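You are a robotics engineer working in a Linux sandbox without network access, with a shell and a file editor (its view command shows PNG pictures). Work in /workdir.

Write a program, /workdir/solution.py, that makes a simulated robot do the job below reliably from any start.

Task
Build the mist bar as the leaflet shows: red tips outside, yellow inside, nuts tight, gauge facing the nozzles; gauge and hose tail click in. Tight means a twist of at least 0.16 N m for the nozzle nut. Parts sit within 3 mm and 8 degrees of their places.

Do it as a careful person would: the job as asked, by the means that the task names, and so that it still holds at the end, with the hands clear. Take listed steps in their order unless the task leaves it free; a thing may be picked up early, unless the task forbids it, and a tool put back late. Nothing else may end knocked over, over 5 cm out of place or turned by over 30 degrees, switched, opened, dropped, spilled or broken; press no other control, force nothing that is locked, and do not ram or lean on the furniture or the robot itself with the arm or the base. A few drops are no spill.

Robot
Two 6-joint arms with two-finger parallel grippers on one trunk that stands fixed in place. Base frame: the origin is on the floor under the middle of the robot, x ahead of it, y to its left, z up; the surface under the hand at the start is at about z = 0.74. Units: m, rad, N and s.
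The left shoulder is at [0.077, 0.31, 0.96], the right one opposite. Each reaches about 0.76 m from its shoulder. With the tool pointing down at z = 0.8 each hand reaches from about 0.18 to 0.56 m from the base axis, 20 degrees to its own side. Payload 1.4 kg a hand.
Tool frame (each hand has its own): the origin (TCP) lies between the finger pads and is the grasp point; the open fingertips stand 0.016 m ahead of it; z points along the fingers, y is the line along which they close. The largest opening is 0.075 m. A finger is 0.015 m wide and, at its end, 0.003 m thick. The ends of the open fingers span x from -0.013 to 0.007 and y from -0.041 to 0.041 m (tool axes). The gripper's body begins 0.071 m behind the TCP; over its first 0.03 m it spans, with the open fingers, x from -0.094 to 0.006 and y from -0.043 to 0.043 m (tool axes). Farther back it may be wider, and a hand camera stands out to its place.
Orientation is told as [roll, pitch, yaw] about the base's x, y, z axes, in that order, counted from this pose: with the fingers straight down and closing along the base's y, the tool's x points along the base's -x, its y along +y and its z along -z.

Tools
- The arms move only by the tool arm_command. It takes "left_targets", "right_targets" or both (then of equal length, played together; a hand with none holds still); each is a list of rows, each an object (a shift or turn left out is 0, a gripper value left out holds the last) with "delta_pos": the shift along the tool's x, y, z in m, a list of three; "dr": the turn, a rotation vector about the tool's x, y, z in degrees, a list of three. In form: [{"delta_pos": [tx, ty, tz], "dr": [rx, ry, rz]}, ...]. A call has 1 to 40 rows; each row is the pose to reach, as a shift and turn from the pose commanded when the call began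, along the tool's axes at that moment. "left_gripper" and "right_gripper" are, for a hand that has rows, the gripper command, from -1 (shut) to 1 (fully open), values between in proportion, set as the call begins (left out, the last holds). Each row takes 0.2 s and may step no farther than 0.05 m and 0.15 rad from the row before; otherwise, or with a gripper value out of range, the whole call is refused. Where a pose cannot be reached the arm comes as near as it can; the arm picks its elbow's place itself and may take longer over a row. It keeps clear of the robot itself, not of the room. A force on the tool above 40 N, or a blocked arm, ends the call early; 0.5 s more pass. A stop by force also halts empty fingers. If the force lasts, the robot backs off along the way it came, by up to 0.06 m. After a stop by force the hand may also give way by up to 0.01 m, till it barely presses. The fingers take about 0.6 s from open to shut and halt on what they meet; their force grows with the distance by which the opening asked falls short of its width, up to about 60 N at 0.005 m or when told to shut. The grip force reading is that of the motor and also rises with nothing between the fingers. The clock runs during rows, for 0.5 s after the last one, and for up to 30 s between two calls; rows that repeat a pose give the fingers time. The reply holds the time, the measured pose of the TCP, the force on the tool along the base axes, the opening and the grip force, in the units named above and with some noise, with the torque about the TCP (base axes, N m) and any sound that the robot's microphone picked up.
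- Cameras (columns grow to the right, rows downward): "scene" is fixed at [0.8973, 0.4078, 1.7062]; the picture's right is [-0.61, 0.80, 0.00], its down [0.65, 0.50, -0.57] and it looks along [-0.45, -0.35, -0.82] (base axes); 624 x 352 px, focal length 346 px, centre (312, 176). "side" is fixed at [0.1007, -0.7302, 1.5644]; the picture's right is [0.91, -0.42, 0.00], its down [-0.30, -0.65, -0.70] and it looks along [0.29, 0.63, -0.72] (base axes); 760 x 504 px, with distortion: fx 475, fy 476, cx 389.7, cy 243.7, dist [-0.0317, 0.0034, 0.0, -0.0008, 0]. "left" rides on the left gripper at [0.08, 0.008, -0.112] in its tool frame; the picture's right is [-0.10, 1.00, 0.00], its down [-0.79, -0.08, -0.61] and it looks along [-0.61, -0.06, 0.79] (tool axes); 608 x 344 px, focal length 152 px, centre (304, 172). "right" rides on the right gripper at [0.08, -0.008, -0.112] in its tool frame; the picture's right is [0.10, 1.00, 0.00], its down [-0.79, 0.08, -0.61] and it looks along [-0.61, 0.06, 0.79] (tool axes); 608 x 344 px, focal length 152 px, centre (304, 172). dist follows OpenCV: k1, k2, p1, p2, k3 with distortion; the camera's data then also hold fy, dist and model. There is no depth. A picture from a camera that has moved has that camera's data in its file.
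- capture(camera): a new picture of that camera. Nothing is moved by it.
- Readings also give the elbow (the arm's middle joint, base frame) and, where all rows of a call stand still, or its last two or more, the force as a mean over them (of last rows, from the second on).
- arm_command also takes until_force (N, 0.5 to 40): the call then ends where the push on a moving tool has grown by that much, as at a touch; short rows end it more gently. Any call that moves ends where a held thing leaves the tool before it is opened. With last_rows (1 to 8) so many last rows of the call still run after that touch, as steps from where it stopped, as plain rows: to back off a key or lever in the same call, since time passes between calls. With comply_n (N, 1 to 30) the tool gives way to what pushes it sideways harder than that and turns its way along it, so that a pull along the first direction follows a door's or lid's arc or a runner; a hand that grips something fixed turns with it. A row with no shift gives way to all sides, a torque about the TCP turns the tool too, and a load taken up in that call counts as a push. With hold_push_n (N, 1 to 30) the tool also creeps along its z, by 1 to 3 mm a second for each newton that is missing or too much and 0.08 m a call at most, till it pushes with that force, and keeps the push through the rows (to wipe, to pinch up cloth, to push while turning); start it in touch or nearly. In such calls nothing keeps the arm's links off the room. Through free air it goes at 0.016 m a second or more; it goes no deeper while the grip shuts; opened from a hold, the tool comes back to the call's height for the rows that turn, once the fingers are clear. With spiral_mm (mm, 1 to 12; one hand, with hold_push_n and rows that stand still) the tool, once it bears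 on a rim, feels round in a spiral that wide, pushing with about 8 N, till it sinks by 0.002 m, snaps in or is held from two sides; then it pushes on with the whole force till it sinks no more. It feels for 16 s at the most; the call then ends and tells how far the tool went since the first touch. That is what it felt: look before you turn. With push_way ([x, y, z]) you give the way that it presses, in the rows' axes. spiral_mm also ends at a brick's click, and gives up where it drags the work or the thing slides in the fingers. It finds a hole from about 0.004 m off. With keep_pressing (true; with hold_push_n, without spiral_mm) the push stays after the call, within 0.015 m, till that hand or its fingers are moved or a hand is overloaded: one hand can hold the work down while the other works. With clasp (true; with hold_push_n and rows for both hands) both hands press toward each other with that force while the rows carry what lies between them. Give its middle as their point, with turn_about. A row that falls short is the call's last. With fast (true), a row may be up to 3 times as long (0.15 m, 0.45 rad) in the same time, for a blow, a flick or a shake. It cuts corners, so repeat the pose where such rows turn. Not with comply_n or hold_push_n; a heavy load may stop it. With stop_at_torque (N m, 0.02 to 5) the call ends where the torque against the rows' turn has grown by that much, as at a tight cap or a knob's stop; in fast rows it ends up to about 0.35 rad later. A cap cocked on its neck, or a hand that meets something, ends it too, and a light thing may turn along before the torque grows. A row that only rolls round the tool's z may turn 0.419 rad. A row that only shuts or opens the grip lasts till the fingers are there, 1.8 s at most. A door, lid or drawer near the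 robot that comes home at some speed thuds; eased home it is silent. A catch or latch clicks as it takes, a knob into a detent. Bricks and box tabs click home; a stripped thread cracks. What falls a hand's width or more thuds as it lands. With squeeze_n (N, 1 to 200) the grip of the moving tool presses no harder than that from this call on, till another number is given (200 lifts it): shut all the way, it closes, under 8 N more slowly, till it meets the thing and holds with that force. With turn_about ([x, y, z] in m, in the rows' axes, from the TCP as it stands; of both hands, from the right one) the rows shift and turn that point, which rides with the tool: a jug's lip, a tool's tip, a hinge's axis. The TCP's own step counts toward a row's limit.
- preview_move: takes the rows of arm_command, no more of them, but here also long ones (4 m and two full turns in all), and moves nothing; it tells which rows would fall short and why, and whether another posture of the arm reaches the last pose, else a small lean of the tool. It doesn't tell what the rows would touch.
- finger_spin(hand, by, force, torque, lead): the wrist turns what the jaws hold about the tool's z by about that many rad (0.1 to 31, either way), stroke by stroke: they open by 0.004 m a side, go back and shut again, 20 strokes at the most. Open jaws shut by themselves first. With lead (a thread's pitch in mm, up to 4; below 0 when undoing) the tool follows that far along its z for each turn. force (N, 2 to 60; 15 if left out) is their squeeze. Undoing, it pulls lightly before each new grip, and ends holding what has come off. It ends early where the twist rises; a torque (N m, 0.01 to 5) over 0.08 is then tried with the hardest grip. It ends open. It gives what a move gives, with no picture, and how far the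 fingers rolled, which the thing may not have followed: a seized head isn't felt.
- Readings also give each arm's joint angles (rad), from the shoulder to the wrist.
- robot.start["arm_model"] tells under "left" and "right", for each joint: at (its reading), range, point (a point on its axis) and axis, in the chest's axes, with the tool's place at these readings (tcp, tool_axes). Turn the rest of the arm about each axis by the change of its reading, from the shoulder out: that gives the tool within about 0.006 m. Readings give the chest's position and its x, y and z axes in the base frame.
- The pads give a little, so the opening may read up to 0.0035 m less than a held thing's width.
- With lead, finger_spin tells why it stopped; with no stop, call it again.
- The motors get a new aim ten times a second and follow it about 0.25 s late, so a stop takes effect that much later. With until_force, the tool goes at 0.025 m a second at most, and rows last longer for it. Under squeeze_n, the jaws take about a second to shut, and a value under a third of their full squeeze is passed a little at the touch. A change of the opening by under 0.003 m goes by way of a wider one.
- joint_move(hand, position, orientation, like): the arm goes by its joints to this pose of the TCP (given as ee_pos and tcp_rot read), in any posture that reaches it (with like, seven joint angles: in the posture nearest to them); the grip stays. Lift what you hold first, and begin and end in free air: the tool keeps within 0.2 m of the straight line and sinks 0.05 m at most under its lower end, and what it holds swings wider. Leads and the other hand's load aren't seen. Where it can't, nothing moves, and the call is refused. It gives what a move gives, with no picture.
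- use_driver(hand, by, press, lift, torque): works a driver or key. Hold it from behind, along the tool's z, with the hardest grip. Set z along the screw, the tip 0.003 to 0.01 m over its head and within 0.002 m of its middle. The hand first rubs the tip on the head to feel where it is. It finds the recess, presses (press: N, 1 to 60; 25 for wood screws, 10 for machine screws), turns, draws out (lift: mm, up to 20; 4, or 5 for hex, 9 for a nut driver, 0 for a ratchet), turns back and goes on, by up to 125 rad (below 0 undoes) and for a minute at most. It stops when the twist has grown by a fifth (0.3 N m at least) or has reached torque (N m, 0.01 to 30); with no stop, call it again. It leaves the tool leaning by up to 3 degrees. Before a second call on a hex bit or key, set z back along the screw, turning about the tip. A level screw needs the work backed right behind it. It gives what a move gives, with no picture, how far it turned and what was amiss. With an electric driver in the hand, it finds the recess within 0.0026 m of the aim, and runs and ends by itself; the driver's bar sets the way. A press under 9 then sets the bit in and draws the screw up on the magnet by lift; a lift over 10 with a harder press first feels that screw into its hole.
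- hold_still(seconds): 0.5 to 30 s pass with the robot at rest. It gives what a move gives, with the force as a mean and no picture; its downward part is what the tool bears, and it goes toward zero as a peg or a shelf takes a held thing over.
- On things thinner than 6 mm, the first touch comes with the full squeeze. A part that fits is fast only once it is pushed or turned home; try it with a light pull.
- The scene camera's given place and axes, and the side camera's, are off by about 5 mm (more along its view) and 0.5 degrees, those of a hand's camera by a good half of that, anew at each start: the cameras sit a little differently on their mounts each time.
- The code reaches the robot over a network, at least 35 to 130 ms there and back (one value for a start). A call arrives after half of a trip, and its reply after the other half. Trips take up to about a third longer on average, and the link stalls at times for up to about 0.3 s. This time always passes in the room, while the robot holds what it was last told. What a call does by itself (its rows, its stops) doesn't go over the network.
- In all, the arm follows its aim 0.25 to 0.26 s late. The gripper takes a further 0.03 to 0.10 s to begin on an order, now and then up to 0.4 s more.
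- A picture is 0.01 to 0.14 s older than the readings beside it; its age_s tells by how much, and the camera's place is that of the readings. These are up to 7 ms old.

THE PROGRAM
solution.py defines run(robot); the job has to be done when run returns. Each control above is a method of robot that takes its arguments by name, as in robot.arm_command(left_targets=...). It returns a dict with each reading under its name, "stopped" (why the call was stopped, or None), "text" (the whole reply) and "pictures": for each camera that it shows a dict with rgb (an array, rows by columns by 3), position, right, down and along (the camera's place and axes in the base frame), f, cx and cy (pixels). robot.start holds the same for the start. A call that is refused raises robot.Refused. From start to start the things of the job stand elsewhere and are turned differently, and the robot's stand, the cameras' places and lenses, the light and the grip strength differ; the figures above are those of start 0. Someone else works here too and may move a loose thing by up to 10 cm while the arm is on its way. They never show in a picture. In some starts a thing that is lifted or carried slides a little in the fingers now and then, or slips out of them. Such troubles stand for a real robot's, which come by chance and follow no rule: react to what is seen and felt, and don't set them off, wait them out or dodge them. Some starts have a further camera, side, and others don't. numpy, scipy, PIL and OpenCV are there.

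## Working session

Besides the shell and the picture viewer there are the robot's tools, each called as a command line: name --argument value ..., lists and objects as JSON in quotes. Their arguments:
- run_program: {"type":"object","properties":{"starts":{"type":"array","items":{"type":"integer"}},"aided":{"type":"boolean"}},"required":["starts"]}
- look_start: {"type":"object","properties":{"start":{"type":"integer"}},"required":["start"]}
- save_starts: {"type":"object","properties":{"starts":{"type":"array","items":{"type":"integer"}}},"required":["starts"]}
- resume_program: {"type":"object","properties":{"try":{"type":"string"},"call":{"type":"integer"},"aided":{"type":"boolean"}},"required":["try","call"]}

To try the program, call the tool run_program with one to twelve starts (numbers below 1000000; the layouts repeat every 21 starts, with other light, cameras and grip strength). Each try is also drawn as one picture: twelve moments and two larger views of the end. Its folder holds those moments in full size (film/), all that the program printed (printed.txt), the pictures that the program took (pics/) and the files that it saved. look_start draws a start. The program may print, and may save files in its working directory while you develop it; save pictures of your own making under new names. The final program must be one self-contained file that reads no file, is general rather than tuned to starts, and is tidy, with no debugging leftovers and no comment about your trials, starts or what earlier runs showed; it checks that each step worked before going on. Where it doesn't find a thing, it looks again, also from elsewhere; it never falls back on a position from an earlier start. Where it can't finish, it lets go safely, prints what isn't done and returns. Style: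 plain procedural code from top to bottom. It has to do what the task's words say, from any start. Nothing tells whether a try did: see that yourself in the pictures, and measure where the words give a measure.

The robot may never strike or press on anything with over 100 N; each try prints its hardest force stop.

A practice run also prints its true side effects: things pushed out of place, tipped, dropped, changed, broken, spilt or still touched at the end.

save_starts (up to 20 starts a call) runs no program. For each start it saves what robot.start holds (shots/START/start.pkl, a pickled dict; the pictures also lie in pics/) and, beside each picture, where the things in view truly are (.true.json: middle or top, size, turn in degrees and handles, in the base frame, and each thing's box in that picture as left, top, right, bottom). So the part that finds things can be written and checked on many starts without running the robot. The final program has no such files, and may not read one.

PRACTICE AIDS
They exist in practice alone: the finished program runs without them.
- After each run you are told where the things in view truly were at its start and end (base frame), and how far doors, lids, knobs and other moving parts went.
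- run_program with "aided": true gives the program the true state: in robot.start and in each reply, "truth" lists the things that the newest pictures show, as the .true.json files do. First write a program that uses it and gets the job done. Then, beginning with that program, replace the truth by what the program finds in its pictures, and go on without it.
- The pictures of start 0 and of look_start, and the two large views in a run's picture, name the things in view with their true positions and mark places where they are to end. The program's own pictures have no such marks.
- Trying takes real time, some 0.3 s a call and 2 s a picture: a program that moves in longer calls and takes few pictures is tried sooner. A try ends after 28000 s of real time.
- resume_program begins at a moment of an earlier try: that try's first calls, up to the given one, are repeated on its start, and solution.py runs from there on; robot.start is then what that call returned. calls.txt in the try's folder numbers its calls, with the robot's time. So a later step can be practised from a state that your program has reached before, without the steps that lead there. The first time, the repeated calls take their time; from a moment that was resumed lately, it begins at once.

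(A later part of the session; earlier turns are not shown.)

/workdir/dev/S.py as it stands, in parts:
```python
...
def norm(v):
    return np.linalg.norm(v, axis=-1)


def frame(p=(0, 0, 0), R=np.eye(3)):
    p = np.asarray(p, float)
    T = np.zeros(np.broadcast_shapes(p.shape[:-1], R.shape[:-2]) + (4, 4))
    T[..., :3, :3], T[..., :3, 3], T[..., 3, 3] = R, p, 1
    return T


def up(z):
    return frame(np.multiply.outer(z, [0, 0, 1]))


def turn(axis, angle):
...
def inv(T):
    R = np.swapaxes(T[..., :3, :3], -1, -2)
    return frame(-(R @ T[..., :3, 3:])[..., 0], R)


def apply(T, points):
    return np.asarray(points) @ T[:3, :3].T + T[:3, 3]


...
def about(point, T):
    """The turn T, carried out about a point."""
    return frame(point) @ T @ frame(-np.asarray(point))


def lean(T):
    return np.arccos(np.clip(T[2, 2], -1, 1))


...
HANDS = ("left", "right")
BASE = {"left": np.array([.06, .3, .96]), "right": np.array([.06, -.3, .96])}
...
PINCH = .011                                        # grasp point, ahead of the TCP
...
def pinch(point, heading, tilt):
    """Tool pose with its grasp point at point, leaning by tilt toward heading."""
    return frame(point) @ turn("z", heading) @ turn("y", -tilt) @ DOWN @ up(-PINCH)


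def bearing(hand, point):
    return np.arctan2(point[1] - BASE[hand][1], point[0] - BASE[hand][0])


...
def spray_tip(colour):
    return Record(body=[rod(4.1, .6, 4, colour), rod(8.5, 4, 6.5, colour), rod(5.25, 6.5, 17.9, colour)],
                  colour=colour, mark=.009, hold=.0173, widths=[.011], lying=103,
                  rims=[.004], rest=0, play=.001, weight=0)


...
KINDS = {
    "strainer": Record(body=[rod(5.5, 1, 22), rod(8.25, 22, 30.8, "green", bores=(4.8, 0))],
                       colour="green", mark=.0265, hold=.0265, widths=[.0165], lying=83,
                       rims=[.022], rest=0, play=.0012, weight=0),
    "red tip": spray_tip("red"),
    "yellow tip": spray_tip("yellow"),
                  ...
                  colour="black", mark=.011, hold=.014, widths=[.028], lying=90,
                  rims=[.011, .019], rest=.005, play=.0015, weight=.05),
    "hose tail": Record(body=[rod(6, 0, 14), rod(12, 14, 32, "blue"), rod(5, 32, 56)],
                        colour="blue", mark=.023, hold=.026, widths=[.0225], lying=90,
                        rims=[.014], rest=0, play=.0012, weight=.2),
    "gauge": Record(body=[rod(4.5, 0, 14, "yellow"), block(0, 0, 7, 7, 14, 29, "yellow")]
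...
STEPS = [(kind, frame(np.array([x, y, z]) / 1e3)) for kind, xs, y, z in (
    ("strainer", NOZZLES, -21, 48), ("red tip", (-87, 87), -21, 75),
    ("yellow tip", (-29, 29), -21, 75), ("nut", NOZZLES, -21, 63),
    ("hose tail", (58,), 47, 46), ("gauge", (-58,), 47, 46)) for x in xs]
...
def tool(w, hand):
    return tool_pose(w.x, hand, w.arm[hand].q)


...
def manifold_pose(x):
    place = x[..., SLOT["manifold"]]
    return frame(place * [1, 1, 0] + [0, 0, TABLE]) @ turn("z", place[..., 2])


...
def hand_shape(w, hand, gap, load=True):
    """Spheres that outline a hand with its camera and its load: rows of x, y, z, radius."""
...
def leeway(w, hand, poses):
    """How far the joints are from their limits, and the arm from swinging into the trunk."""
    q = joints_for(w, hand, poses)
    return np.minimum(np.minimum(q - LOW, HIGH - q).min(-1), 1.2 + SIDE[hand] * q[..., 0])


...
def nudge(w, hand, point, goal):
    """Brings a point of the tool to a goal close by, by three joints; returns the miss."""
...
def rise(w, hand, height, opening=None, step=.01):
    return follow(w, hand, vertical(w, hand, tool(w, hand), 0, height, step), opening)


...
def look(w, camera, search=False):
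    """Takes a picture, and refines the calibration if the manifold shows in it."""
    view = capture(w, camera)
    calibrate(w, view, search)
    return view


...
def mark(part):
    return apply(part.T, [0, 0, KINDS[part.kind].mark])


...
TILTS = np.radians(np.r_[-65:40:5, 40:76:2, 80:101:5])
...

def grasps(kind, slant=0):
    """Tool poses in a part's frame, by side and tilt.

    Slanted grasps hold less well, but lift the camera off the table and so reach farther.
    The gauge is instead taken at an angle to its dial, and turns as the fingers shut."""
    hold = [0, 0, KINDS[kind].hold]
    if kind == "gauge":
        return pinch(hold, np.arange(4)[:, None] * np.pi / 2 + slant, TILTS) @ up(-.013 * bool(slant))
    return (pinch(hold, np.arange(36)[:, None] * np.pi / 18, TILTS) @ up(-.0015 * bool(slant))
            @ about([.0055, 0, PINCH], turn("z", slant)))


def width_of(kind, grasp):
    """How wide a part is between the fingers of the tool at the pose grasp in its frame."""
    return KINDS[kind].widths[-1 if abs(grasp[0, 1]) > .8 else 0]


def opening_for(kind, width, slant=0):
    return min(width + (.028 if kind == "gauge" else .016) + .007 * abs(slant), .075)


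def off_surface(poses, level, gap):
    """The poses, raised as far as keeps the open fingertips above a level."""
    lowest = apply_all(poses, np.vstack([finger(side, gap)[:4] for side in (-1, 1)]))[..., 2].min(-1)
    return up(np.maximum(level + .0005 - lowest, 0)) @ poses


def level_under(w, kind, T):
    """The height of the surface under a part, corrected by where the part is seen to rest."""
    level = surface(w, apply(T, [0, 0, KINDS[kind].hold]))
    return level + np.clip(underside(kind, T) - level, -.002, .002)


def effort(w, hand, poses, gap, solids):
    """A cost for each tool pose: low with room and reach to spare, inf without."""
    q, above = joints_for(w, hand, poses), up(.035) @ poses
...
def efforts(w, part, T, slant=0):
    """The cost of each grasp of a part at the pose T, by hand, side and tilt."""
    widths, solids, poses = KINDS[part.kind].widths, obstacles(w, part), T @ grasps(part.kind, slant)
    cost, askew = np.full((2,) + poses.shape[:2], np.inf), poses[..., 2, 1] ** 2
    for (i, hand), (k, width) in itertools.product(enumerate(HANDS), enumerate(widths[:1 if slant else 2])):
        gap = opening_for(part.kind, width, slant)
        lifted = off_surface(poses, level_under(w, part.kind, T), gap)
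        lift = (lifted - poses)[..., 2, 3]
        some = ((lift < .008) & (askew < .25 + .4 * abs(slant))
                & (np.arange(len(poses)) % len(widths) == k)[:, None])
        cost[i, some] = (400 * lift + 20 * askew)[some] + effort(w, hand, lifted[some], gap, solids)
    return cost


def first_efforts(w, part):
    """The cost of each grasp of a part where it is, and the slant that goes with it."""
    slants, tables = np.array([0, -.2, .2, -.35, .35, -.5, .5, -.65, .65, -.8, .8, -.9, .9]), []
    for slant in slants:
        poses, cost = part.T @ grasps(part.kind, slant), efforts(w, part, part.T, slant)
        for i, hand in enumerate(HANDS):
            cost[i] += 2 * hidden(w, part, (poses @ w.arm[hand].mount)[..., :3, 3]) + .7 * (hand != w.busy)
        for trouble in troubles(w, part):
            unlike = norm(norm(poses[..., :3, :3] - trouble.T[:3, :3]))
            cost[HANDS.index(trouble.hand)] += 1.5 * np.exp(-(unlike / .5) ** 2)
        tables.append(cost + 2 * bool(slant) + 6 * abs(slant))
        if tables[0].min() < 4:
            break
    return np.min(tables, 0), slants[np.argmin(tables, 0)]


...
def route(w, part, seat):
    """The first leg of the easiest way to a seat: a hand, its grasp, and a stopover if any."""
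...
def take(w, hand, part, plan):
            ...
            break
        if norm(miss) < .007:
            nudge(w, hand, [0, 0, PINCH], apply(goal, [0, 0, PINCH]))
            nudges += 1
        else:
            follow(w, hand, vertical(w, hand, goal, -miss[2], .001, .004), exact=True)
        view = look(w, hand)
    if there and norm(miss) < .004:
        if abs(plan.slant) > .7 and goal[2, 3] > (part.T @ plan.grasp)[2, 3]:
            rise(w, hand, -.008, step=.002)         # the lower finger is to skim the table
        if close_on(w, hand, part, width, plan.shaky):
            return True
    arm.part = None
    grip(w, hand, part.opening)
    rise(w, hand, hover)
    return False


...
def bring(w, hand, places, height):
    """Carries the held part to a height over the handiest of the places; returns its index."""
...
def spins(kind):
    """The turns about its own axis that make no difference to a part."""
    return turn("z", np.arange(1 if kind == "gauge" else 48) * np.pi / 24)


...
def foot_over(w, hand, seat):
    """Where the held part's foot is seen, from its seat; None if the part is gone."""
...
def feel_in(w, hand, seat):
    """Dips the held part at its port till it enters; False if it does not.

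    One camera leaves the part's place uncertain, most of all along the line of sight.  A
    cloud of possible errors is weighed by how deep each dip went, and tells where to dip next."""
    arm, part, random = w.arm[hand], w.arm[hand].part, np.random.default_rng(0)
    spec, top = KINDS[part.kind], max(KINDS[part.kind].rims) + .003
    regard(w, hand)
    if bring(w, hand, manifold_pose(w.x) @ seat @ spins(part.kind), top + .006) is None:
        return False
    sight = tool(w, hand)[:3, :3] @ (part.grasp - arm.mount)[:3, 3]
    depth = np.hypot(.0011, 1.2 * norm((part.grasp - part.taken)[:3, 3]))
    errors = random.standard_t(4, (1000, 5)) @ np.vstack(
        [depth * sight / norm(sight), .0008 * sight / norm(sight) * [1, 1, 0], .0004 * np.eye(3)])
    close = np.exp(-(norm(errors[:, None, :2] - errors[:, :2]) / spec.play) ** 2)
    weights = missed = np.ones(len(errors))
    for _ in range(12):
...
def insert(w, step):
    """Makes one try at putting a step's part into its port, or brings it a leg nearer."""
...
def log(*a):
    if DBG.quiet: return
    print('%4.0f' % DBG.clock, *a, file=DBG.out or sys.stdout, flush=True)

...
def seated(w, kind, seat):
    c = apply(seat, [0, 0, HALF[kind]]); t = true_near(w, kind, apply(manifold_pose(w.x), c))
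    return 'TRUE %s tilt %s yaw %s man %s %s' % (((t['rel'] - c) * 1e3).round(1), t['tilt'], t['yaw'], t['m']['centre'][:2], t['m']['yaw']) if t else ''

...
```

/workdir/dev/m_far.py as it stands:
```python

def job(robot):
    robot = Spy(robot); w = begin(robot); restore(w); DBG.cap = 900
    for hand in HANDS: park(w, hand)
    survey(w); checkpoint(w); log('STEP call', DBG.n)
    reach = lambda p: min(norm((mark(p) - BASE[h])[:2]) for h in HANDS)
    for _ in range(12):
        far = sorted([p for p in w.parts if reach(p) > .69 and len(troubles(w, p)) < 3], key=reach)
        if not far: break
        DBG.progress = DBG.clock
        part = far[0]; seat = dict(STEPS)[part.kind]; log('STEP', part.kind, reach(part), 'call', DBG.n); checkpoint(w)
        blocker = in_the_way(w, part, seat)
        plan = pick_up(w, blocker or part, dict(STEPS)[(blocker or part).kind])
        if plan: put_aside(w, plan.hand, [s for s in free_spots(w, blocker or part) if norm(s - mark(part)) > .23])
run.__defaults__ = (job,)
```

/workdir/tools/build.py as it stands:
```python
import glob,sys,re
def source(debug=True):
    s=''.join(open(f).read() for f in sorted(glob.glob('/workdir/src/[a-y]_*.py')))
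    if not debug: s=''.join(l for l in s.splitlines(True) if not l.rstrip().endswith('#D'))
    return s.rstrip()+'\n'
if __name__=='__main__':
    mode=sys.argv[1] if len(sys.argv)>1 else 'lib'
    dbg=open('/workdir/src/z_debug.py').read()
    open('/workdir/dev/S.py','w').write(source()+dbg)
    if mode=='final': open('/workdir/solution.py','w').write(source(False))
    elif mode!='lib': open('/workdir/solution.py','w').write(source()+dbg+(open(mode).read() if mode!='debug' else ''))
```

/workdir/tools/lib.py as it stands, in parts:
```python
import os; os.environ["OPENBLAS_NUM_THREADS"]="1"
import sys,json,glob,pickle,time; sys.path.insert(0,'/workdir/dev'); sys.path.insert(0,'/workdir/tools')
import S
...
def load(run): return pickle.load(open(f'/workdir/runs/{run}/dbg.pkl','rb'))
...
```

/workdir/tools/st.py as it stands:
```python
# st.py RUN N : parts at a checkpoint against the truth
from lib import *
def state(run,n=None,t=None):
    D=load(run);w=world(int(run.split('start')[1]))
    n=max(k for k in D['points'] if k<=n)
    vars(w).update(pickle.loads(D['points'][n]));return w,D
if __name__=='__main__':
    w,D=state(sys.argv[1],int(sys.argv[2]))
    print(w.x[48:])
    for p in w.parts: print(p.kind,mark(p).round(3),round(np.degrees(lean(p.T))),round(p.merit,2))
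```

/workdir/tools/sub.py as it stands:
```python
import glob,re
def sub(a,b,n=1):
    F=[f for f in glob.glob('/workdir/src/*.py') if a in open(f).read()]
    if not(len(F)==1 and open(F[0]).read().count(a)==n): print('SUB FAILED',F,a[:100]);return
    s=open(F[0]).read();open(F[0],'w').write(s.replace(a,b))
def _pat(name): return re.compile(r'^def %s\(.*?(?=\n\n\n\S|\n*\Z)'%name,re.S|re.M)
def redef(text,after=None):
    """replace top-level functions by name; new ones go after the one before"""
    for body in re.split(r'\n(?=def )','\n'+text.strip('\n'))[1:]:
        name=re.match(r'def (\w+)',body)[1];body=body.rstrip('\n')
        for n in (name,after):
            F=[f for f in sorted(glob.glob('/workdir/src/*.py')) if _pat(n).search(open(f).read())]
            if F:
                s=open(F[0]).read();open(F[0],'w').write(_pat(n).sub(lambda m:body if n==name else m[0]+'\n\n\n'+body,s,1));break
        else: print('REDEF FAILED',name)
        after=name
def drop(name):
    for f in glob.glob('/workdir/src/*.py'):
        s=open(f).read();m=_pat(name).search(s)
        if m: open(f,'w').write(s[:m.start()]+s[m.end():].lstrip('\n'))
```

```bash
cd /workdir; cat > /tmp/e.py <<'E'
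import sys; sys.path.insert(0,'/workdir/tools')
from sub import *
redef('''
def grasps(kind, slant=0):
    """Tool poses in a part's frame, by side and tilt.

    Slanted grasps hold less well, but lift the camera off the table and so reach farther.
    The gauge is instead taken by its near edge and at an angle, and turns as the fingers shut."""
    hold = KINDS[kind].hold
    if kind == "gauge":
        near = frame(np.outer([-.014, -.005] * 2, [bool(slant), 0, 0]))
        return (turn("z", np.arange(4) * np.pi / 2) @ near)[:, None] @ pinch([0, 0, hold], slant, TILTS)
    return (pinch([0, 0, hold - .009 * slant ** 2], np.arange(36)[:, None] * np.pi / 18, TILTS)
            @ up(-.0015 * bool(slant)) @ about([.0055, 0, PINCH], turn("z", slant)))


def hover(w, hand, seat, aim):
    """Brings the held part's foot, upright, to a place just over its seat; False if it cannot."""
    arm, part = w.arm[hand], w.arm[hand].part
    for _ in range(5):
        held, port = tool(w, hand) @ part.grasp, manifold_pose(w.x) @ seat
        if arm.adrift or lean(held) > .07 or norm((held - port)[:2, 3] - aim[:2]) > .009:
            if bring(w, hand, port @ spins(part.kind), aim[2] + KINDS[part.kind].berth) is None:
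                return False
        foot = foot_over(w, hand, seat)
        if foot is None:
            return False
        log("   dip aim", (aim * 1e3).round(1), "foot", (foot * 1e3).round(1), seated(w, part.kind, seat))  #D
        held, miss = tool(w, hand) @ part.grasp, aim - foot
        if lean(held) < .07 and norm(miss[:2]) < .009:
            close = miss[2] > -.009
            nudge(w, hand, part.grasp[:3, 3], held[:3, 3] + miss * [1, 1, close])
            if close:
                return True
            rise(w, hand, miss[2] + .002, step=.003)
    return False
''')
sub("rims=[.004], rest=0","rims=[.004], berth=.006, rest=0")
sub("rims=[.022], rest=0","rims=[.022], berth=.006, rest=0")
sub("rims=[.011, .019], rest","rims=[.011, .019], berth=.014, rest")
sub("rims=[.014], rest=0","rims=[.014], berth=.006, rest=0",2)
sub("top + .006) is None","top + spec.berth) is None")
sub("enumerate(widths[:1 if slant else 2])","enumerate(widths)")
sub('''        lifted = off_surface(poses, level_under(w, part.kind, T), gap)
        lift = (lifted - poses)[..., 2, 3]
        some = ((lift < .008) & (askew < .25 + .4 * abs(slant))
''','''        lifted = off_surface(poses, level, gap)
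        lift = (lifted - poses)[..., 2, 3]
        *camera, radius = hand_shape(w, hand, gap, load=False)[-1]
        clear = ((poses if slant else lifted) @ frame(camera))[..., 2, 3] - radius
        some = ((lift < .008) & (askew < .25 + .4 * abs(slant)) & (clear > level - .008 * (not slant))
''')
sub('''    cost, askew = np.full((2,) + poses.shape[:2], np.inf), poses[..., 2, 1] ** 2
''','''    cost, askew = np.full((2,) + poses.shape[:2], np.inf), poses[..., 2, 1] ** 2
    level = level_under(w, part.kind, T)
''')
sub("- level, -.002, .002)","- level, -.002, .004)")
sub("np.array([0, -.2, .2, -.35, .35, -.5, .5, -.65, .65, -.8, .8, -.9, .9]), []","np.r_[0, np.outer([.02, .12, .22, .35, .5, .6, .7, .8, .87, .95], [-1, 1]).ravel()], []")
E
python /tmp/e.py; python tools/build.py; cat tools/q10.py; grep -n "bend\|^0\.[0-9]* \(True\|False\)" runs/007*/*.txt runs/00[56]*/printed.txt | head
```

```text
from lib import *
import io
def job(f):
    DBG.quiet=True;c='/tmp/w_'+f[5:]
    if not os.path.exists(c):
        w,V,T=surveyed(f[5:]);find_furniture(w,V);find_parts(w,V,[k for k,_ in STEPS]);w.robot=None;pickle.dump(w,open(c,'wb'))
    w=pickle.load(open(c,'rb'));DBG.quiet=False;o=[f[9:],len(w.parts),'bx',(w.x[6]*1e3).round()];t0=time.time()
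    for i,(k,seat) in enumerate(STEPS):
        P=[p for p in w.parts if p.kind==k]
        if not P: continue
        p=min(P,key=lambda p:min(norm(mark(p)-BASE[h]) for h in HANDS));DBG.out=io.StringIO();r=route(w,p,seat);l=DBG.out.getvalue().split();l=l[l.index('tilt')-1:] if r else l
        o.append(f'{k[0]}:{l[0][0]}{l[2]}/{l[5]}'+('R'+l[7] if float(l[7]) else '')+('VIA' if r.stop is not None else '') if r else k[0]+':NONE')
        w.parts=[q for q in w.parts if q is not p];w.fitted[i]=k,seat
    return ' '.join(map(str,o+[round(time.time()-t0)]))
if __name__=='__main__':
    import multiprocessing as mp
    for o in mp.Pool(2).imap(job,[f'runs/{sys.argv[1]}_start{k}' for k in sys.argv[2:]]): print(o)
```

```bash
cd /workdir; cat > tools/u4.py <<'E'
from st import *
for run in sys.argv[1:]:
    D=load(run);w,D=state(run,sorted(D['points'])[0 if '023' in run else 1]);print(run)
    reach = lambda p: min(norm((mark(p) - BASE[h])[:2]) for h in HANDS)
    for p in sorted(w.parts,key=reach):
        if reach(p)>.7:
            t=time.time();r=route(w,p,dict(STEPS)[p.kind]);print('       ',p.kind,round(reach(p),3),r and width_of(p.kind,r.grasp),round(time.time()-t,1));w.parts=[q for q in w.parts if q is not p]
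E
python tools/u4.py 023_start29 023_start20 023_start83 023_start16 019_start12; grep -h "True\|False" runs/00[3-9]*/printed.txt | head -8
```

```text
023_start29
   0    route yellow tip left tilt 54 cost 3.6 4.8 slant 0.0 
        yellow tip 0.702 0.011 0.7
   0    route strainer left tilt 58 cost 0.5 2.2 slant 0.0 
        strainer 0.704 0.0165 0.9
   0    route strainer left tilt 66 cost 17.3 19.6 slant 0.7 
        strainer 0.741 0.0165 1.4
   0    route gauge left tilt 66 cost 6.8 10.1 slant 0.6 
        gauge 0.741 0.0216 0.5
023_start20
        yellow tip 0.753 None 0.8
023_start83
        yellow tip 0.748 None 0.8
023_start16
   0    route yellow tip left tilt 58 cost 18.4 19.9 slant 0.6 
        yellow tip 0.716 0.011 1.2Traceback (most recent call last):
  File "/workdir/tools/u4.py", line 3, in <module>
    D=load(run);w,D=state(run,sorted(D['points'])[0 if '023' in run else 1]);print(run)
  File "/workdir/tools/lib.py", line 29, in load
    def load(run): return pickle.load(open(f'/workdir/runs/{run}/dbg.pkl','rb'))
                                      ~~~~^^^^^^^^^^^^^^^^^^^^^^^^^^^^^^^^^^^^^
FileNotFoundError: [Errno 2] No such file or directory: '/workdir/runs/019_start12/dbg.pkl'
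```

```bash
cd /workdir; tools/g 023_start16 150 900 "route|gap|set down"; cat > tools/u5.py <<'E'
from st import *
w,D=state('023_start29',161)
p=[p for p in w.parts if p.kind=='gauge'][0];print(mark(p),np.degrees(np.arctan2(p.T[1,0],p.T[0,0])),np.degrees(bearing('left',mark(p))),np.degrees(bearing('right',mark(p))),w.x[:18].round(3))
for s in (-.7,-.6,-.5,-.35,-.22,-.12,.02,.12,.22,.35,.5,.6,.7):
    c=efforts(w,p,p.T,s);print(s,c[0].min(1).round(1),np.degrees(TILTS[c[0].argmin(1)]), leeway(w,'left',p.T@grasps('gauge',s)).max(1).round(2))
E
python tools/u5.py
```

```text
 180 route strainer left tilt 54 cost 1.4 2.7 slant 0.0 
 217 route strainer left tilt 54 cost 1.1 2.4 slant 0.0 
 234 gap 0.0161 5.9 [1.1 -0.3 28.7] 
 252 set down err [-5.3 2.2 0.5] tilt 0 yaw -52.0
 252 route yellow tip left tilt 58 cost 17.5 19.1 slant 0.65 
 263 route yellow tip left tilt 56 cost 13.7 15.1 slant 0.65 
 284 gap 0.0112 5.7 [-3.5 -1.7 16.8] 
 300 set down err [0.7 2.2 0.] tilt 0 yaw 71.0
[0.7899 0.171  0.766 ] 125.38882003456932 -10.02133566148587 32.83296336329371 [ 0.011  0.015  0.008 -0.021  0.054 -0.007 -0.006  0.003  0.001  0.004 -0.019  0.    -0.002  0.003 -0.005  0.004 -0.002  0.003]
-0.7 [inf inf inf 1.5] [-65. -65. -65.  68.] [-0.21 -0.99 -0.21  0.47]
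-0.6 [inf inf inf  2.] [-65. -65. -65.  68.] [-0.21 -0.88 -0.21  0.43]
-0.5 [inf inf inf 3.6] [-65. -65. -65.  70.] [-0.21 -0.77 -0.21  0.36]
-0.35 [inf inf inf inf] [-65. -65. -65. -65.] [-0.21 -0.61 -0.21  0.16]
-0.22 [inf inf inf inf] [-65. -65. -65. -65.] [-0.21 -0.46 -0.21 -0.21]
-0.12 [inf inf inf inf] [-65. -65. -65. -65.] [-0.21 -0.35 -0.21 -0.21]
0.02 [inf inf inf inf] [-65. -65. -65. -65.] [-0.26 -0.21 -0.21 -0.21]
0.12 [inf inf inf inf] [-65. -65. -65. -65.] [-0.37 -0.21 -0.21 -0.21]
0.22 [inf inf inf inf] [-65. -65. -65. -65.] [-0.48 -0.21 -0.01 -0.21]
0.35 [inf inf inf inf] [-65. -65. -65. -65.] [-0.63 -0.21  0.29 -0.21]
0.5 [inf inf 1.7 inf] [-65. -65.  68. -65.] [-0.79 -0.21  0.45 -0.21]
0.6 [inf inf 1.2 inf] [-65. -65.  66. -65.] [-0.9  -0.21  0.51 -0.21]
0.7 [inf inf  1. inf] [-65. -65.  66. -65.] [-1.01 -0.21  0.54 -0.21]
```

```bash
cd /workdir; cat > /tmp/e.py <<'E'
import sys; sys.path.insert(0,'/workdir/tools')
from sub import *
sub("near = frame(np.outer([-.014, -.005] * 2, [bool(slant), 0, 0]))","near = frame(np.array([(-.017, 0, .006), (-.005, 0, 0)] * 2) * bool(slant))")
sub('''        *camera, radius = hand_shape(w, hand, gap, load=False)[-1]
        clear = ((poses if slant else lifted) @ frame(camera))[..., 2, 3] - radius
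        some = ((lift < .008) & (askew < .25 + .4 * abs(slant)) & (clear > level - .008 * (not slant))
                & (np.arange(len(poses)) % len(widths) == k)[:, None])
        cost[i, some] = (400 * lift + 20 * askew)[some] + effort(w, hand, lifted[some], gap, solids)
''','''        some = ((lift < .008) & (askew < .25 + .4 * abs(slant))
                & (np.arange(len(poses)) % len(widths) == k)[:, None])
        cost[i, some] = (400 * lift + 20 * askew)[some] + effort(w, hand, lifted[some], gap, solids)
''')
sub("        gap = opening_for(part.kind, width, slant)\n","        gap = width + .007 if skims(part.kind, slant) else opening_for(part.kind, width, slant)\n")
redef('''
def skims(kind, slant):
    """Whether the hand is to sink as it shuts, with its lower finger sliding on the table."""
    return "tip" in kind and abs(slant) > .55
''','opening_for')
sub('''        if abs(plan.slant) > .7 and goal[2, 3] > (part.T @ plan.grasp)[2, 3]:
            rise(w, hand, -.008, step=.002)         # the lower finger is to skim the table
''','''        if skims(part.kind, plan.slant):
            for gap in (.027, .022):
                low = off_surface(part.T @ plan.grasp, level_under(w, part.kind, part.T), gap - .008)
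                rise(w, hand, (low - tool(w, hand))[2, 3] - .001, gap, .002)
                log("   skim", gap, apply(inv(part.T) @ tool(w, hand), [.007, 0, PINCH]) * 1e3, look(w, hand).index)  #D
''')
E
python /tmp/e.py; python tools/build.py dev/m_far.py; python tools/u4.py 023_start29 023_start20 023_start83 023_start16 | grep route
```

```text
   0    route yellow tip left tilt 54 cost 3.6 4.8 slant 0.0 
   0    route strainer left tilt 58 cost 0.5 2.2 slant 0.0 
   0    route strainer left tilt 66 cost 17.3 19.6 slant 0.7 
   0    route gauge left tilt 68 cost 5.9 9.5 slant 0.5 
   0    route yellow tip left tilt 64 cost 27.8 29.8 slant 0.95 
   0    route yellow tip left tilt 64 cost 26.7 28.7 slant 0.95 
   0    route yellow tip left tilt 58 cost 17.2 18.7 slant 0.6 
```

run_program --starts '[8,29,50,71,16,37,33,20,83]' --aided true

```text
start 8: the program ran to its end; ended at 901 s after 346 calls; force stops 0; side effects: none; picture: runs/025_start8/film.png
truly, at the start (base frame, m): mist bar manifold middle [0.495, 0.048, 0.775], turned -138.0 degrees; nozzle strainer middle [0.788, 0.465, 0.755], turned -109.0 degrees; red spray tip middle [0.773, 0.237, 0.757], turned 114.0 degrees; nozzle strainer middle [0.511, 0.227, 0.755], turned -99.0 degrees; yellow spray tip middle [0.748, 0.132, 0.757], turned -118.0 degrees; nozzle strainer middle [0.761, 0.402, 0.763], turned 78.0 degrees; yellow spray tip middle [0.581, 0.183, 0.749], turned 71.0 degrees; nozzle strainer middle [0.546, -0.068, 0.755], turned 106.0 degrees; red spray tip middle [0.723, 0.372, 0.757], turned -50.0 degrees; nozzle nut middle [0.503, -0.112, 0.751], turned 170.0 degrees; nozzle nut middle [0.229, -0.16, 0.759], turned 54.0 degrees; nozzle nut middle [0.348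, 0.138, 0.751], turned 22.0 degrees; nozzle nut middle [0.364, -0.087, 0.759], turned 47.0 degrees; pressure gauge middle [0.795, 0.178, 0.787], turned 120.0 degrees; hose tail middle [0.451, 0.168, 0.768], turned -90.0 degrees; white fittings board middle [0.286, -0.165, 0.749], turned -133.0 degrees
truly, at the end (base frame, m): mist bar manifold middle [0.495, 0.048, 0.775], turned -138.0 degrees; nozzle strainer middle [0.797, 0.453, 0.748], turned -159.0 degrees; red spray tip middle [0.679, 0.214, 0.757], turned 114.0 degrees; nozzle strainer middle [0.511, 0.227, 0.755], turned -99.0 degrees; yellow spray tip middle [0.28, -0.043, 0.757], turned 174.0 degrees; nozzle strainer middle [0.294, -0.117, 0.763], turned -34.0 degrees; yellow spray tip middle [0.581, 0.183, 0.749], turned 71.0 degrees; nozzle strainer middle [0.546, -0.068, 0.755], turned 106.0 degrees; red spray tip middle [0.723, 0.372, 0.757], turned -50.0 degrees; nozzle nut middle [0.503, -0.112, 0.751], turned 170.0 degrees; nozzle nut middle [0.229, -0.16, 0.759], turned 54.0 degrees; nozzle nut middle [0.348, 0.138, 0.751], turned 22.0 degrees; nozzle nut middle [0.364, -0.087, 0.759], turned 47.0 degrees; pressure gauge middle [0.971, 0.14, 0.751], turned 89.0 degrees; hose tail middle [0.451, 0.168, 0.768], turned -90.0 degrees; mist bar leaflet middle [0.708, -0.188, 0.873], turned -122.0 degrees
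TIMEOUT
fitted 0
sim 901 s, real 1083 s, cpu 261 s, 141 views, 261 MB

start 29: the program ran to its end; ended at 756 s after 300 calls; force stops 0; side effects: none; picture: runs/025_start29/film.png
truly, at the start (base frame, m): mist bar manifold middle [0.495, 0.048, 0.775], turned -138.0 degrees; nozzle strainer middle [0.787, 0.466, 0.755], turned -109.0 degrees; red spray tip middle [0.773, 0.237, 0.757], turned 114.0 degrees; nozzle strainer middle [0.511, 0.227, 0.755], turned -99.0 degrees; yellow spray tip middle [0.748, 0.132, 0.757], turned -118.0 degrees; nozzle strainer middle [0.761, 0.403, 0.763], turned 78.0 degrees; yellow spray tip middle [0.581, 0.183, 0.749], turned 71.0 degrees; nozzle strainer middle [0.546, -0.068, 0.755], turned 106.0 degrees; red spray tip middle [0.723, 0.372, 0.757], turned -50.0 degrees; nozzle nut middle [0.503, -0.112, 0.751], turned 170.0 degrees; nozzle nut middle [0.229, -0.16, 0.759], turned 54.0 degrees; nozzle nut middle [0.348, 0.138, 0.751], turned 22.0 degrees; nozzle nut middle [0.364, -0.087, 0.759], turned 47.0 degrees; pressure gauge middle [0.795, 0.178, 0.787], turned 120.0 degrees; hose tail middle [0.451, 0.168, 0.768], turned -90.0 degrees; white fittings board middle [0.286, -0.165, 0.749], turned -133.0 degrees
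truly, at the end (base frame, m): mist bar manifold middle [0.495, 0.048, 0.775], turned -138.0 degrees; nozzle strainer middle [0.631, 0.259, 0.763], turned -87.0 degrees; red spray tip middle [0.678, 0.305, 0.757], turned 93.0 degrees; nozzle strainer middle [0.511, 0.227, 0.755], turned -99.0 degrees; yellow spray tip middle [0.28, -0.042, 0.757], turned 175.0 degrees; nozzle strainer middle [0.413, 0.101, 0.755], turned 56.0 degrees; yellow spray tip middle [0.581, 0.183, 0.749], turned 71.0 degrees; nozzle strainer middle [0.546, -0.068, 0.755], turned 106.0 degrees; red spray tip middle [0.723, 0.372, 0.757], turned -50.0 degrees; nozzle nut middle [0.503, -0.112, 0.751], turned 170.0 degrees; nozzle nut middle [0.229, -0.16, 0.759], turned 54.0 degrees; nozzle nut middle [0.348, 0.138, 0.751], turned 22.0 degrees; nozzle nut middle [0.364, -0.087, 0.759], turned 47.0 degrees; pressure gauge middle [0.782, 0.081, 0.751], turned -92.0 degrees; hose tail middle [0.451, 0.168, 0.768], turned -90.0 degrees; white fittings board middle [0.286, -0.165, 0.749], turned -133.0 degrees
fitted 0
sim 756 s, real 1028 s, cpu 242 s, 114 views, 263 MB

start 50: the program ran to its end; ended at 900 s after 352 calls; force stops 0; side effects: none; picture: runs/025_start50/film.png
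truly, at the start (base frame, m): mist bar manifold middle [0.495, 0.048, 0.775], turned -138.0 degrees; nozzle strainer middle [0.788, 0.465, 0.755], turned -109.0 degrees; red spray tip middle [0.773, 0.237, 0.757], turned 114.0 degrees; nozzle strainer middle [0.511, 0.227, 0.755], turned -99.0 degrees; yellow spray tip middle [0.748, 0.132, 0.757], turned -118.0 degrees; nozzle strainer middle [0.761, 0.402, 0.763], turned 78.0 degrees; yellow spray tip middle [0.581, 0.183, 0.749], turned 71.0 degrees; nozzle strainer middle [0.546, -0.068, 0.755], turned 106.0 degrees; red spray tip middle [0.723, 0.372, 0.757], turned -50.0 degrees; nozzle nut middle [0.503, -0.112, 0.751], turned 170.0 degrees; nozzle nut middle [0.229, -0.16, 0.759], turned 54.0 degrees; nozzle nut middle [0.348, 0.138, 0.751], turned 22.0 degrees; nozzle nut middle [0.364, -0.087, 0.759], turned 47.0 degrees; pressure gauge middle [0.795, 0.178, 0.787], turned 120.0 degrees; hose tail middle [0.451, 0.168, 0.768], turned -90.0 degrees; white fittings board middle [0.286, -0.165, 0.749], turned -133.0 degrees
truly, at the end (base frame, m): mist bar manifold middle [0.495, 0.048, 0.775], turned -138.0 degrees; nozzle strainer middle [0.658, 0.43, 0.751], turned 62.0 degrees; red spray tip middle [0.228, -0.091, 0.756], turned -30.0 degrees; nozzle strainer middle [0.511, 0.227, 0.755], turned -99.0 degrees; yellow spray tip middle [0.277, -0.044, 0.757], turned 175.0 degrees; nozzle strainer middle [0.293, -0.115, 0.763], turned -11.0 degrees; yellow spray tip middle [0.58, 0.183, 0.749], turned 71.0 degrees; nozzle strainer middle [0.546, -0.068, 0.755], turned 106.0 degrees; red spray tip middle [0.724, 0.372, 0.757], turned -50.0 degrees; nozzle nut middle [0.503, -0.112, 0.751], turned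 170.0 degrees; nozzle nut middle [0.148, -0.177, 0.759], turned 57.0 degrees; nozzle nut middle [0.348, 0.138, 0.751], turned 22.0 degrees; nozzle nut middle [0.364, -0.087, 0.759], turned 47.0 degrees; pressure gauge middle [0.991, 0.117, 0.751], turned -152.0 degrees; hose tail middle [0.451, 0.168, 0.768], turned -90.0 degrees; white parts board middle [0.708, 0.274, 0.75], turned -136.0 degrees
TIMEOUT
fitted 0
sim 900 s, real 1059 s, cpu 251 s, 122 views, 265 MB

start 71: the program ran to its end; ended at 900 s after 334 calls; force stops 0; side effects: none; picture: runs/025_start71/film.png
truly, at the start (base frame, m): mist bar manifold middle [0.495, 0.048, 0.775], turned -138.0 degrees; nozzle strainer middle [0.788, 0.465, 0.755], turned -109.0 degrees; red spray tip middle [0.773, 0.237, 0.757], turned 114.0 degrees; nozzle strainer middle [0.511, 0.227, 0.755], turned -99.0 degrees; yellow spray tip middle [0.748, 0.132, 0.757], turned -118.0 degrees; nozzle strainer middle [0.761, 0.402, 0.763], turned 78.0 degrees; yellow spray tip middle [0.581, 0.183, 0.749], turned 71.0 degrees; nozzle strainer middle [0.546, -0.068, 0.755], turned 106.0 degrees; red spray tip middle [0.723, 0.372, 0.757], turned -50.0 degrees; nozzle nut middle [0.503, -0.112, 0.751], turned 170.0 degrees; nozzle nut middle [0.229, -0.16, 0.759], turned 54.0 degrees; nozzle nut middle [0.348, 0.138, 0.751], turned 22.0 degrees; nozzle nut middle [0.364, -0.087, 0.759], turned 47.0 degrees; pressure gauge middle [0.795, 0.178, 0.787], turned 120.0 degrees; hose tail middle [0.451, 0.168, 0.768], turned -90.0 degrees; white fittings board middle [0.286, -0.165, 0.749], turned -133.0 degrees
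truly, at the end (base frame, m): mist bar manifold middle [0.495, 0.048, 0.775], turned -138.0 degrees; nozzle strainer middle [0.794, 0.449, 0.747], turned -152.0 degrees; red spray tip middle [0.221, -0.092, 0.757], turned -5.0 degrees; nozzle strainer middle [0.511, 0.227, 0.755], turned -99.0 degrees; yellow spray tip middle [0.279, -0.047, 0.757], turned 175.0 degrees; nozzle strainer middle [0.293, -0.117, 0.763], turned -12.0 degrees; yellow spray tip middle [0.581, 0.183, 0.749], turned 71.0 degrees; nozzle strainer middle [0.546, -0.068, 0.755], turned 106.0 degrees; red spray tip middle [0.724, 0.372, 0.757], turned -50.0 degrees; nozzle nut middle [0.503, -0.112, 0.751], turned 170.0 degrees; nozzle nut middle [0.229, -0.16, 0.759], turned 54.0 degrees; nozzle nut middle [0.348, 0.138, 0.751], turned 22.0 degrees; nozzle nut middle [0.364, -0.087, 0.759], turned 47.0 degrees; pressure gauge middle [0.978, 0.238, 0.751], turned -163.0 degrees; hose tail middle [0.451, 0.168, 0.768], turned -90.0 degrees; white parts board middle [0.708, 0.274, 0.75], turned -136.0 degrees
TIMEOUT
fitted 0
sim 900 s, real 1128 s, cpu 285 s, 139 views, 261 MB

start 16: the program ran to its end; ended at 646 s after 250 calls; force stops 0; side effects: none; picture: runs/025_start16/film.png
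truly, at the start (base frame, m): mist bar manifold middle [0.519, -0.106, 0.775], turned 89.0 degrees; nozzle strainer middle [0.694, 0.221, 0.755], turned 18.0 degrees; red spray tip middle [0.399, 0.17, 0.757], turned 103.0 degrees; nozzle strainer middle [0.611, 0.245, 0.763], turned 138.0 degrees; yellow spray tip middle [0.757, 0.126, 0.749], turned 23.0 degrees; nozzle strainer middle [0.35, -0.119, 0.755], turned 175.0 degrees; yellow spray tip middle [0.337, 0.198, 0.749], turned -76.0 degrees; nozzle strainer middle [0.744, 0.18, 0.755], turned -74.0 degrees; red spray tip middle [0.534, 0.111, 0.757], turned 30.0 degrees; nozzle nut middle [0.539, -0.313, 0.759], turned 92.0 degrees; nozzle nut middle [0.418, -0.244, 0.755], turned -176.0 degrees; nozzle nut middle [0.414, -0.548, 0.751], turned 137.0 degrees; nozzle nut middle [0.49, -0.303, 0.759], turned -165.0 degrees; pressure gauge middle [0.599, 0.065, 0.787], turned 128.0 degrees; hose tail middle [0.34, -0.322, 0.768], turned 147.0 degrees; white fittings board middle [0.522, -0.387, 0.749], turned -91.0 degrees
truly, at the end (base frame, m): mist bar manifold middle [0.519, -0.106, 0.775], turned 89.0 degrees; nozzle strainer middle [0.694, 0.221, 0.755], turned 18.0 degrees; red spray tip middle [0.399, 0.17, 0.757], turned 103.0 degrees; nozzle strainer middle [0.611, 0.245, 0.763], turned 138.0 degrees; yellow spray tip middle [0.803, 0.137, 0.748], turned 121.0 degrees; nozzle strainer middle [0.35, -0.119, 0.755], turned 175.0 degrees; yellow spray tip middle [0.337, 0.198, 0.749], turned -76.0 degrees; nozzle strainer middle [0.464, 0.352, 0.755], turned -51.0 degrees; red spray tip middle [0.534, 0.111, 0.757], turned 30.0 degrees; nozzle nut middle [0.539, -0.313, 0.759], turned 92.0 degrees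; nozzle nut middle [0.418, -0.244, 0.755], turned -176.0 degrees; nozzle nut middle [0.414, -0.548, 0.751], turned 137.0 degrees; nozzle nut middle [0.49, -0.303, 0.759], turned -165.0 degrees; pressure gauge middle [0.599, 0.065, 0.787], turned 128.0 degrees; hose tail middle [0.34, -0.322, 0.768], turned 147.0 degrees; white fittings board middle [0.522, -0.387, 0.749], turned -91.0 degrees
fitted 0
sim 645 s, real 935 s, cpu 234 s, 101 views, 260 MB

start 37: the program ran to its end; ended at 377 s after 151 calls; force stops 0; side effects: none; picture: runs/025_start37/film.png
truly, at the start (base frame, m): mist bar manifold middle [0.519, -0.106, 0.775], turned 89.0 degrees; nozzle strainer middle [0.694, 0.221, 0.755], turned 18.0 degrees; red spray tip middle [0.399, 0.17, 0.757], turned 103.0 degrees; nozzle strainer middle [0.611, 0.245, 0.763], turned 138.0 degrees; yellow spray tip middle [0.757, 0.126, 0.749], turned 23.0 degrees; nozzle strainer middle [0.35, -0.119, 0.755], turned 175.0 degrees; yellow spray tip middle [0.337, 0.198, 0.749], turned -76.0 degrees; nozzle strainer middle [0.744, 0.18, 0.755], turned -74.0 degrees; red spray tip middle [0.534, 0.111, 0.757], turned 30.0 degrees; nozzle nut middle [0.539, -0.313, 0.759], turned 92.0 degrees; nozzle nut middle [0.418, -0.244, 0.755], turned -176.0 degrees; nozzle nut middle [0.414, -0.548, 0.751], turned 137.0 degrees; nozzle nut middle [0.49, -0.303, 0.759], turned -165.0 degrees; pressure gauge middle [0.599, 0.065, 0.787], turned 128.0 degrees; hose tail middle [0.34, -0.322, 0.768], turned 147.0 degrees; white fittings board middle [0.522, -0.387, 0.749], turned -91.0 degrees
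truly, at the end (base frame, m): mist bar manifold middle [0.519, -0.106, 0.775], turned 89.0 degrees; nozzle strainer middle [0.689, 0.237, 0.748], turned 17.0 degrees; red spray tip middle [0.399, 0.17, 0.757], turned 103.0 degrees; nozzle strainer middle [0.611, 0.245, 0.763], turned 138.0 degrees; yellow spray tip middle [0.708, 0.304, 0.749], turned 46.0 degrees; nozzle strainer middle [0.35, -0.119, 0.755], turned 175.0 degrees; yellow spray tip middle [0.337, 0.198, 0.749], turned -76.0 degrees; nozzle strainer middle [0.461, 0.118, 0.763], turned -74.0 degrees; red spray tip middle [0.534, 0.111, 0.757], turned 30.0 degrees; nozzle nut middle [0.539, -0.313, 0.759], turned 92.0 degrees; nozzle nut middle [0.418, -0.244, 0.755], turned -176.0 degrees; nozzle nut middle [0.414, -0.548, 0.751], turned 137.0 degrees; nozzle nut middle [0.49, -0.303, 0.759], turned -165.0 degrees; pressure gauge middle [0.599, 0.065, 0.787], turned 128.0 degrees; hose tail middle [0.34, -0.322, 0.768], turned 147.0 degrees; white parts board middle [0.507, 0.185, 0.75], turned -90.0 degrees
fitted 0
sim 377 s, real 669 s, cpu 134 s, 50 views, 261 MB

start 33: the program ran to its end; ended at 310 s after 109 calls; force stops 0; side effects: none; picture: runs/025_start33/film.png
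truly, at the start (base frame, m): mist bar manifold middle [0.589, -0.008, 0.775], turned 6.0 degrees; nozzle strainer middle [0.495, 0.358, 0.763], turned -31.0 degrees; red spray tip middle [0.485, 0.433, 0.749], turned -70.0 degrees; nozzle strainer middle [0.705, 0.185, 0.755], turned -66.0 degrees; yellow spray tip middle [0.394, 0.107, 0.749], turned -76.0 degrees; nozzle strainer middle [0.601, 0.112, 0.763], turned -47.0 degrees; yellow spray tip middle [0.537, 0.34, 0.757], turned 92.0 degrees; nozzle strainer middle [0.587, 0.294, 0.763], turned -157.0 degrees; red spray tip middle [0.491, -0.144, 0.749], turned 49.0 degrees; nozzle nut middle [0.428, -0.029, 0.751], turned 176.0 degrees; nozzle nut middle [0.562, -0.304, 0.759], turned 127.0 degrees; nozzle nut middle [0.403, -0.324, 0.751], turned -83.0 degrees; nozzle nut middle [0.518, -0.551, 0.751], turned -178.0 degrees; pressure gauge middle [0.789, 0.249, 0.779], turned -25.0 degrees; hose tail middle [0.423, -0.142, 0.768], turned 37.0 degrees; white parts board middle [0.557, 0.235, 0.75], turned -90.0 degrees
truly, at the end (base frame, m): mist bar manifold middle [0.589, -0.008, 0.775], turned 6.0 degrees; nozzle strainer middle [0.495, 0.358, 0.763], turned -31.0 degrees; red spray tip middle [0.485, 0.433, 0.749], turned -70.0 degrees; nozzle strainer middle [0.705, 0.185, 0.755], turned -66.0 degrees; yellow spray tip middle [0.394, 0.107, 0.749], turned -76.0 degrees; nozzle strainer middle [0.601, 0.112, 0.763], turned -47.0 degrees; yellow spray tip middle [0.537, 0.34, 0.757], turned 92.0 degrees; nozzle strainer middle [0.587, 0.294, 0.763], turned -157.0 degrees; red spray tip middle [0.491, -0.144, 0.749], turned 49.0 degrees; nozzle nut middle [0.428, -0.029, 0.751], turned 176.0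 degrees; nozzle nut middle [0.562, -0.304, 0.759], turned 127.0 degrees; nozzle nut middle [0.403, -0.324, 0.751], turned -83.0 degrees; nozzle nut middle [0.518, -0.551, 0.751], turned -178.0 degrees; pressure gauge middle [0.469, 0.082, 0.78], turned -45.0 degrees; hose tail middle [0.423, -0.142, 0.768], turned 37.0 degrees; white parts board middle [0.557, 0.235, 0.75], turned -90.0 degrees
fitted 0
sim 310 s, real 615 s, cpu 120 s, 40 views, 260 MB

start 20: the program ran to its end; ended at 476 s after 164 calls; force stops 0; side effects: none; picture: runs/025_start20/film.png
truly, at the start (base frame, m): mist bar manifold middle [0.517, 0.138, 0.775], turned 87.0 degrees; nozzle strainer middle [0.497, 0.3, 0.755], turned -130.0 degrees; red spray tip middle [0.392, 0.406, 0.749], turned 173.0 degrees; nozzle strainer middle [0.399, 0.179, 0.755], turned 142.0 degrees; yellow spray tip middle [0.796, 0.43, 0.749], turned 124.0 degrees; nozzle strainer middle [0.414, 0.23, 0.755], turned 84.0 degrees; yellow spray tip middle [0.644, 0.316, 0.757], turned 37.0 degrees; nozzle strainer middle [0.406, 0.27, 0.755], turned -32.0 degrees; red spray tip middle [0.549, 0.62, 0.749], turned 61.0 degrees; nozzle nut middle [0.542, -0.253, 0.759], turned -103.0 degrees; nozzle nut middle [0.388, 0.118, 0.751], turned -154.0 degrees; nozzle nut middle [0.522, -0.151, 0.759], turned 118.0 degrees; nozzle nut middle [0.43, -0.115, 0.759], turned 65.0 degrees; pressure gauge middle [0.473, 0.621, 0.779], turned -170.0 degrees; hose tail middle [0.611, -0.224, 0.776], turned -5.0 degrees; white fittings board middle [0.549, -0.171, 0.749], turned -96.0 degrees
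truly, at the end (base frame, m): mist bar manifold middle [0.517, 0.138, 0.775], turned 87.0 degrees; nozzle strainer middle [0.497, 0.3, 0.755], turned -130.0 degrees; red spray tip middle [0.392, 0.406, 0.749], turned 173.0 degrees; nozzle strainer middle [0.399, 0.179, 0.755], turned 142.0 degrees; yellow spray tip middle [0.59, 0.483, 0.757], turned 75.0 degrees; nozzle strainer middle [0.414, 0.23, 0.755], turned 84.0 degrees; yellow spray tip middle [0.644, 0.316, 0.757], turned 37.0 degrees; nozzle strainer middle [0.406, 0.27, 0.755], turned -32.0 degrees; red spray tip middle [0.549, 0.62, 0.749], turned 61.0 degrees; nozzle nut middle [0.542, -0.253, 0.759], turned -103.0 degrees; nozzle nut middle [0.388, 0.118, 0.751], turned -154.0 degrees; nozzle nut middle [0.522, -0.151, 0.759], turned 118.0 degrees; nozzle nut middle [0.43, -0.115, 0.759], turned 65.0 degrees; pressure gauge middle [0.473, 0.621, 0.779], turned -170.0 degrees; hose tail middle [0.611, -0.224, 0.776], turned -5.0 degrees; white parts board middle [0.557, 0.435, 0.75], turned -90.0 degrees
fitted 0
sim 476 s, real 669 s, cpu 155 s, 68 views, 260 MB

start 83: the program ran to its end; ended at 553 s after 208 calls; force stops 0; side effects: none; picture: runs/025_start83/film.png
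truly, at the start (base frame, m): mist bar manifold middle [0.517, 0.138, 0.775], turned 87.0 degrees; nozzle strainer middle [0.497, 0.3, 0.755], turned -130.0 degrees; red spray tip middle [0.392, 0.406, 0.749], turned 173.0 degrees; nozzle strainer middle [0.399, 0.179, 0.755], turned 142.0 degrees; yellow spray tip middle [0.796, 0.43, 0.749], turned 124.0 degrees; nozzle strainer middle [0.414, 0.23, 0.755], turned 84.0 degrees; yellow spray tip middle [0.644, 0.316, 0.757], turned 37.0 degrees; nozzle strainer middle [0.406, 0.27, 0.755], turned -32.0 degrees; red spray tip middle [0.549, 0.62, 0.749], turned 61.0 degrees; nozzle nut middle [0.542, -0.253, 0.759], turned -103.0 degrees; nozzle nut middle [0.388, 0.118, 0.751], turned -154.0 degrees; nozzle nut middle [0.522, -0.151, 0.759], turned 118.0 degrees; nozzle nut middle [0.43, -0.115, 0.759], turned 65.0 degrees; pressure gauge middle [0.473, 0.621, 0.779], turned -170.0 degrees; hose tail middle [0.611, -0.224, 0.776], turned -5.0 degrees; white fittings board middle [0.549, -0.171, 0.749], turned -96.0 degrees
truly, at the end (base frame, m): mist bar manifold middle [0.517, 0.138, 0.775], turned 87.0 degrees; nozzle strainer middle [0.497, 0.3, 0.755], turned -130.0 degrees; red spray tip middle [0.392, 0.406, 0.749], turned 173.0 degrees; nozzle strainer middle [0.399, 0.179, 0.755], turned 142.0 degrees; yellow spray tip middle [0.779, 0.49, 0.748], turned 117.0 degrees; nozzle strainer middle [0.414, 0.23, 0.755], turned 84.0 degrees; yellow spray tip middle [0.644, 0.316, 0.757], turned 37.0 degrees; nozzle strainer middle [0.406, 0.27, 0.755], turned -32.0 degrees; red spray tip middle [0.549, 0.62, 0.749], turned 61.0 degrees; nozzle nut middle [0.542, -0.253, 0.759], turned -103.0 degrees;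 nozzle nut middle [0.388, 0.118, 0.751], turned -154.0 degrees; nozzle nut middle [0.522, -0.151, 0.759], turned 118.0 degrees; nozzle nut middle [0.43, -0.115, 0.759], turned 65.0 degrees; pressure gauge middle [0.473, 0.621, 0.779], turned -170.0 degrees; hose tail middle [0.611, -0.224, 0.776], turned -5.0 degrees; white parts board middle [0.557, 0.435, 0.75], turned -90.0 degrees
fitted 0
sim 553 s, real 874 s, cpu 218 s, 91 views, 260 MB
```

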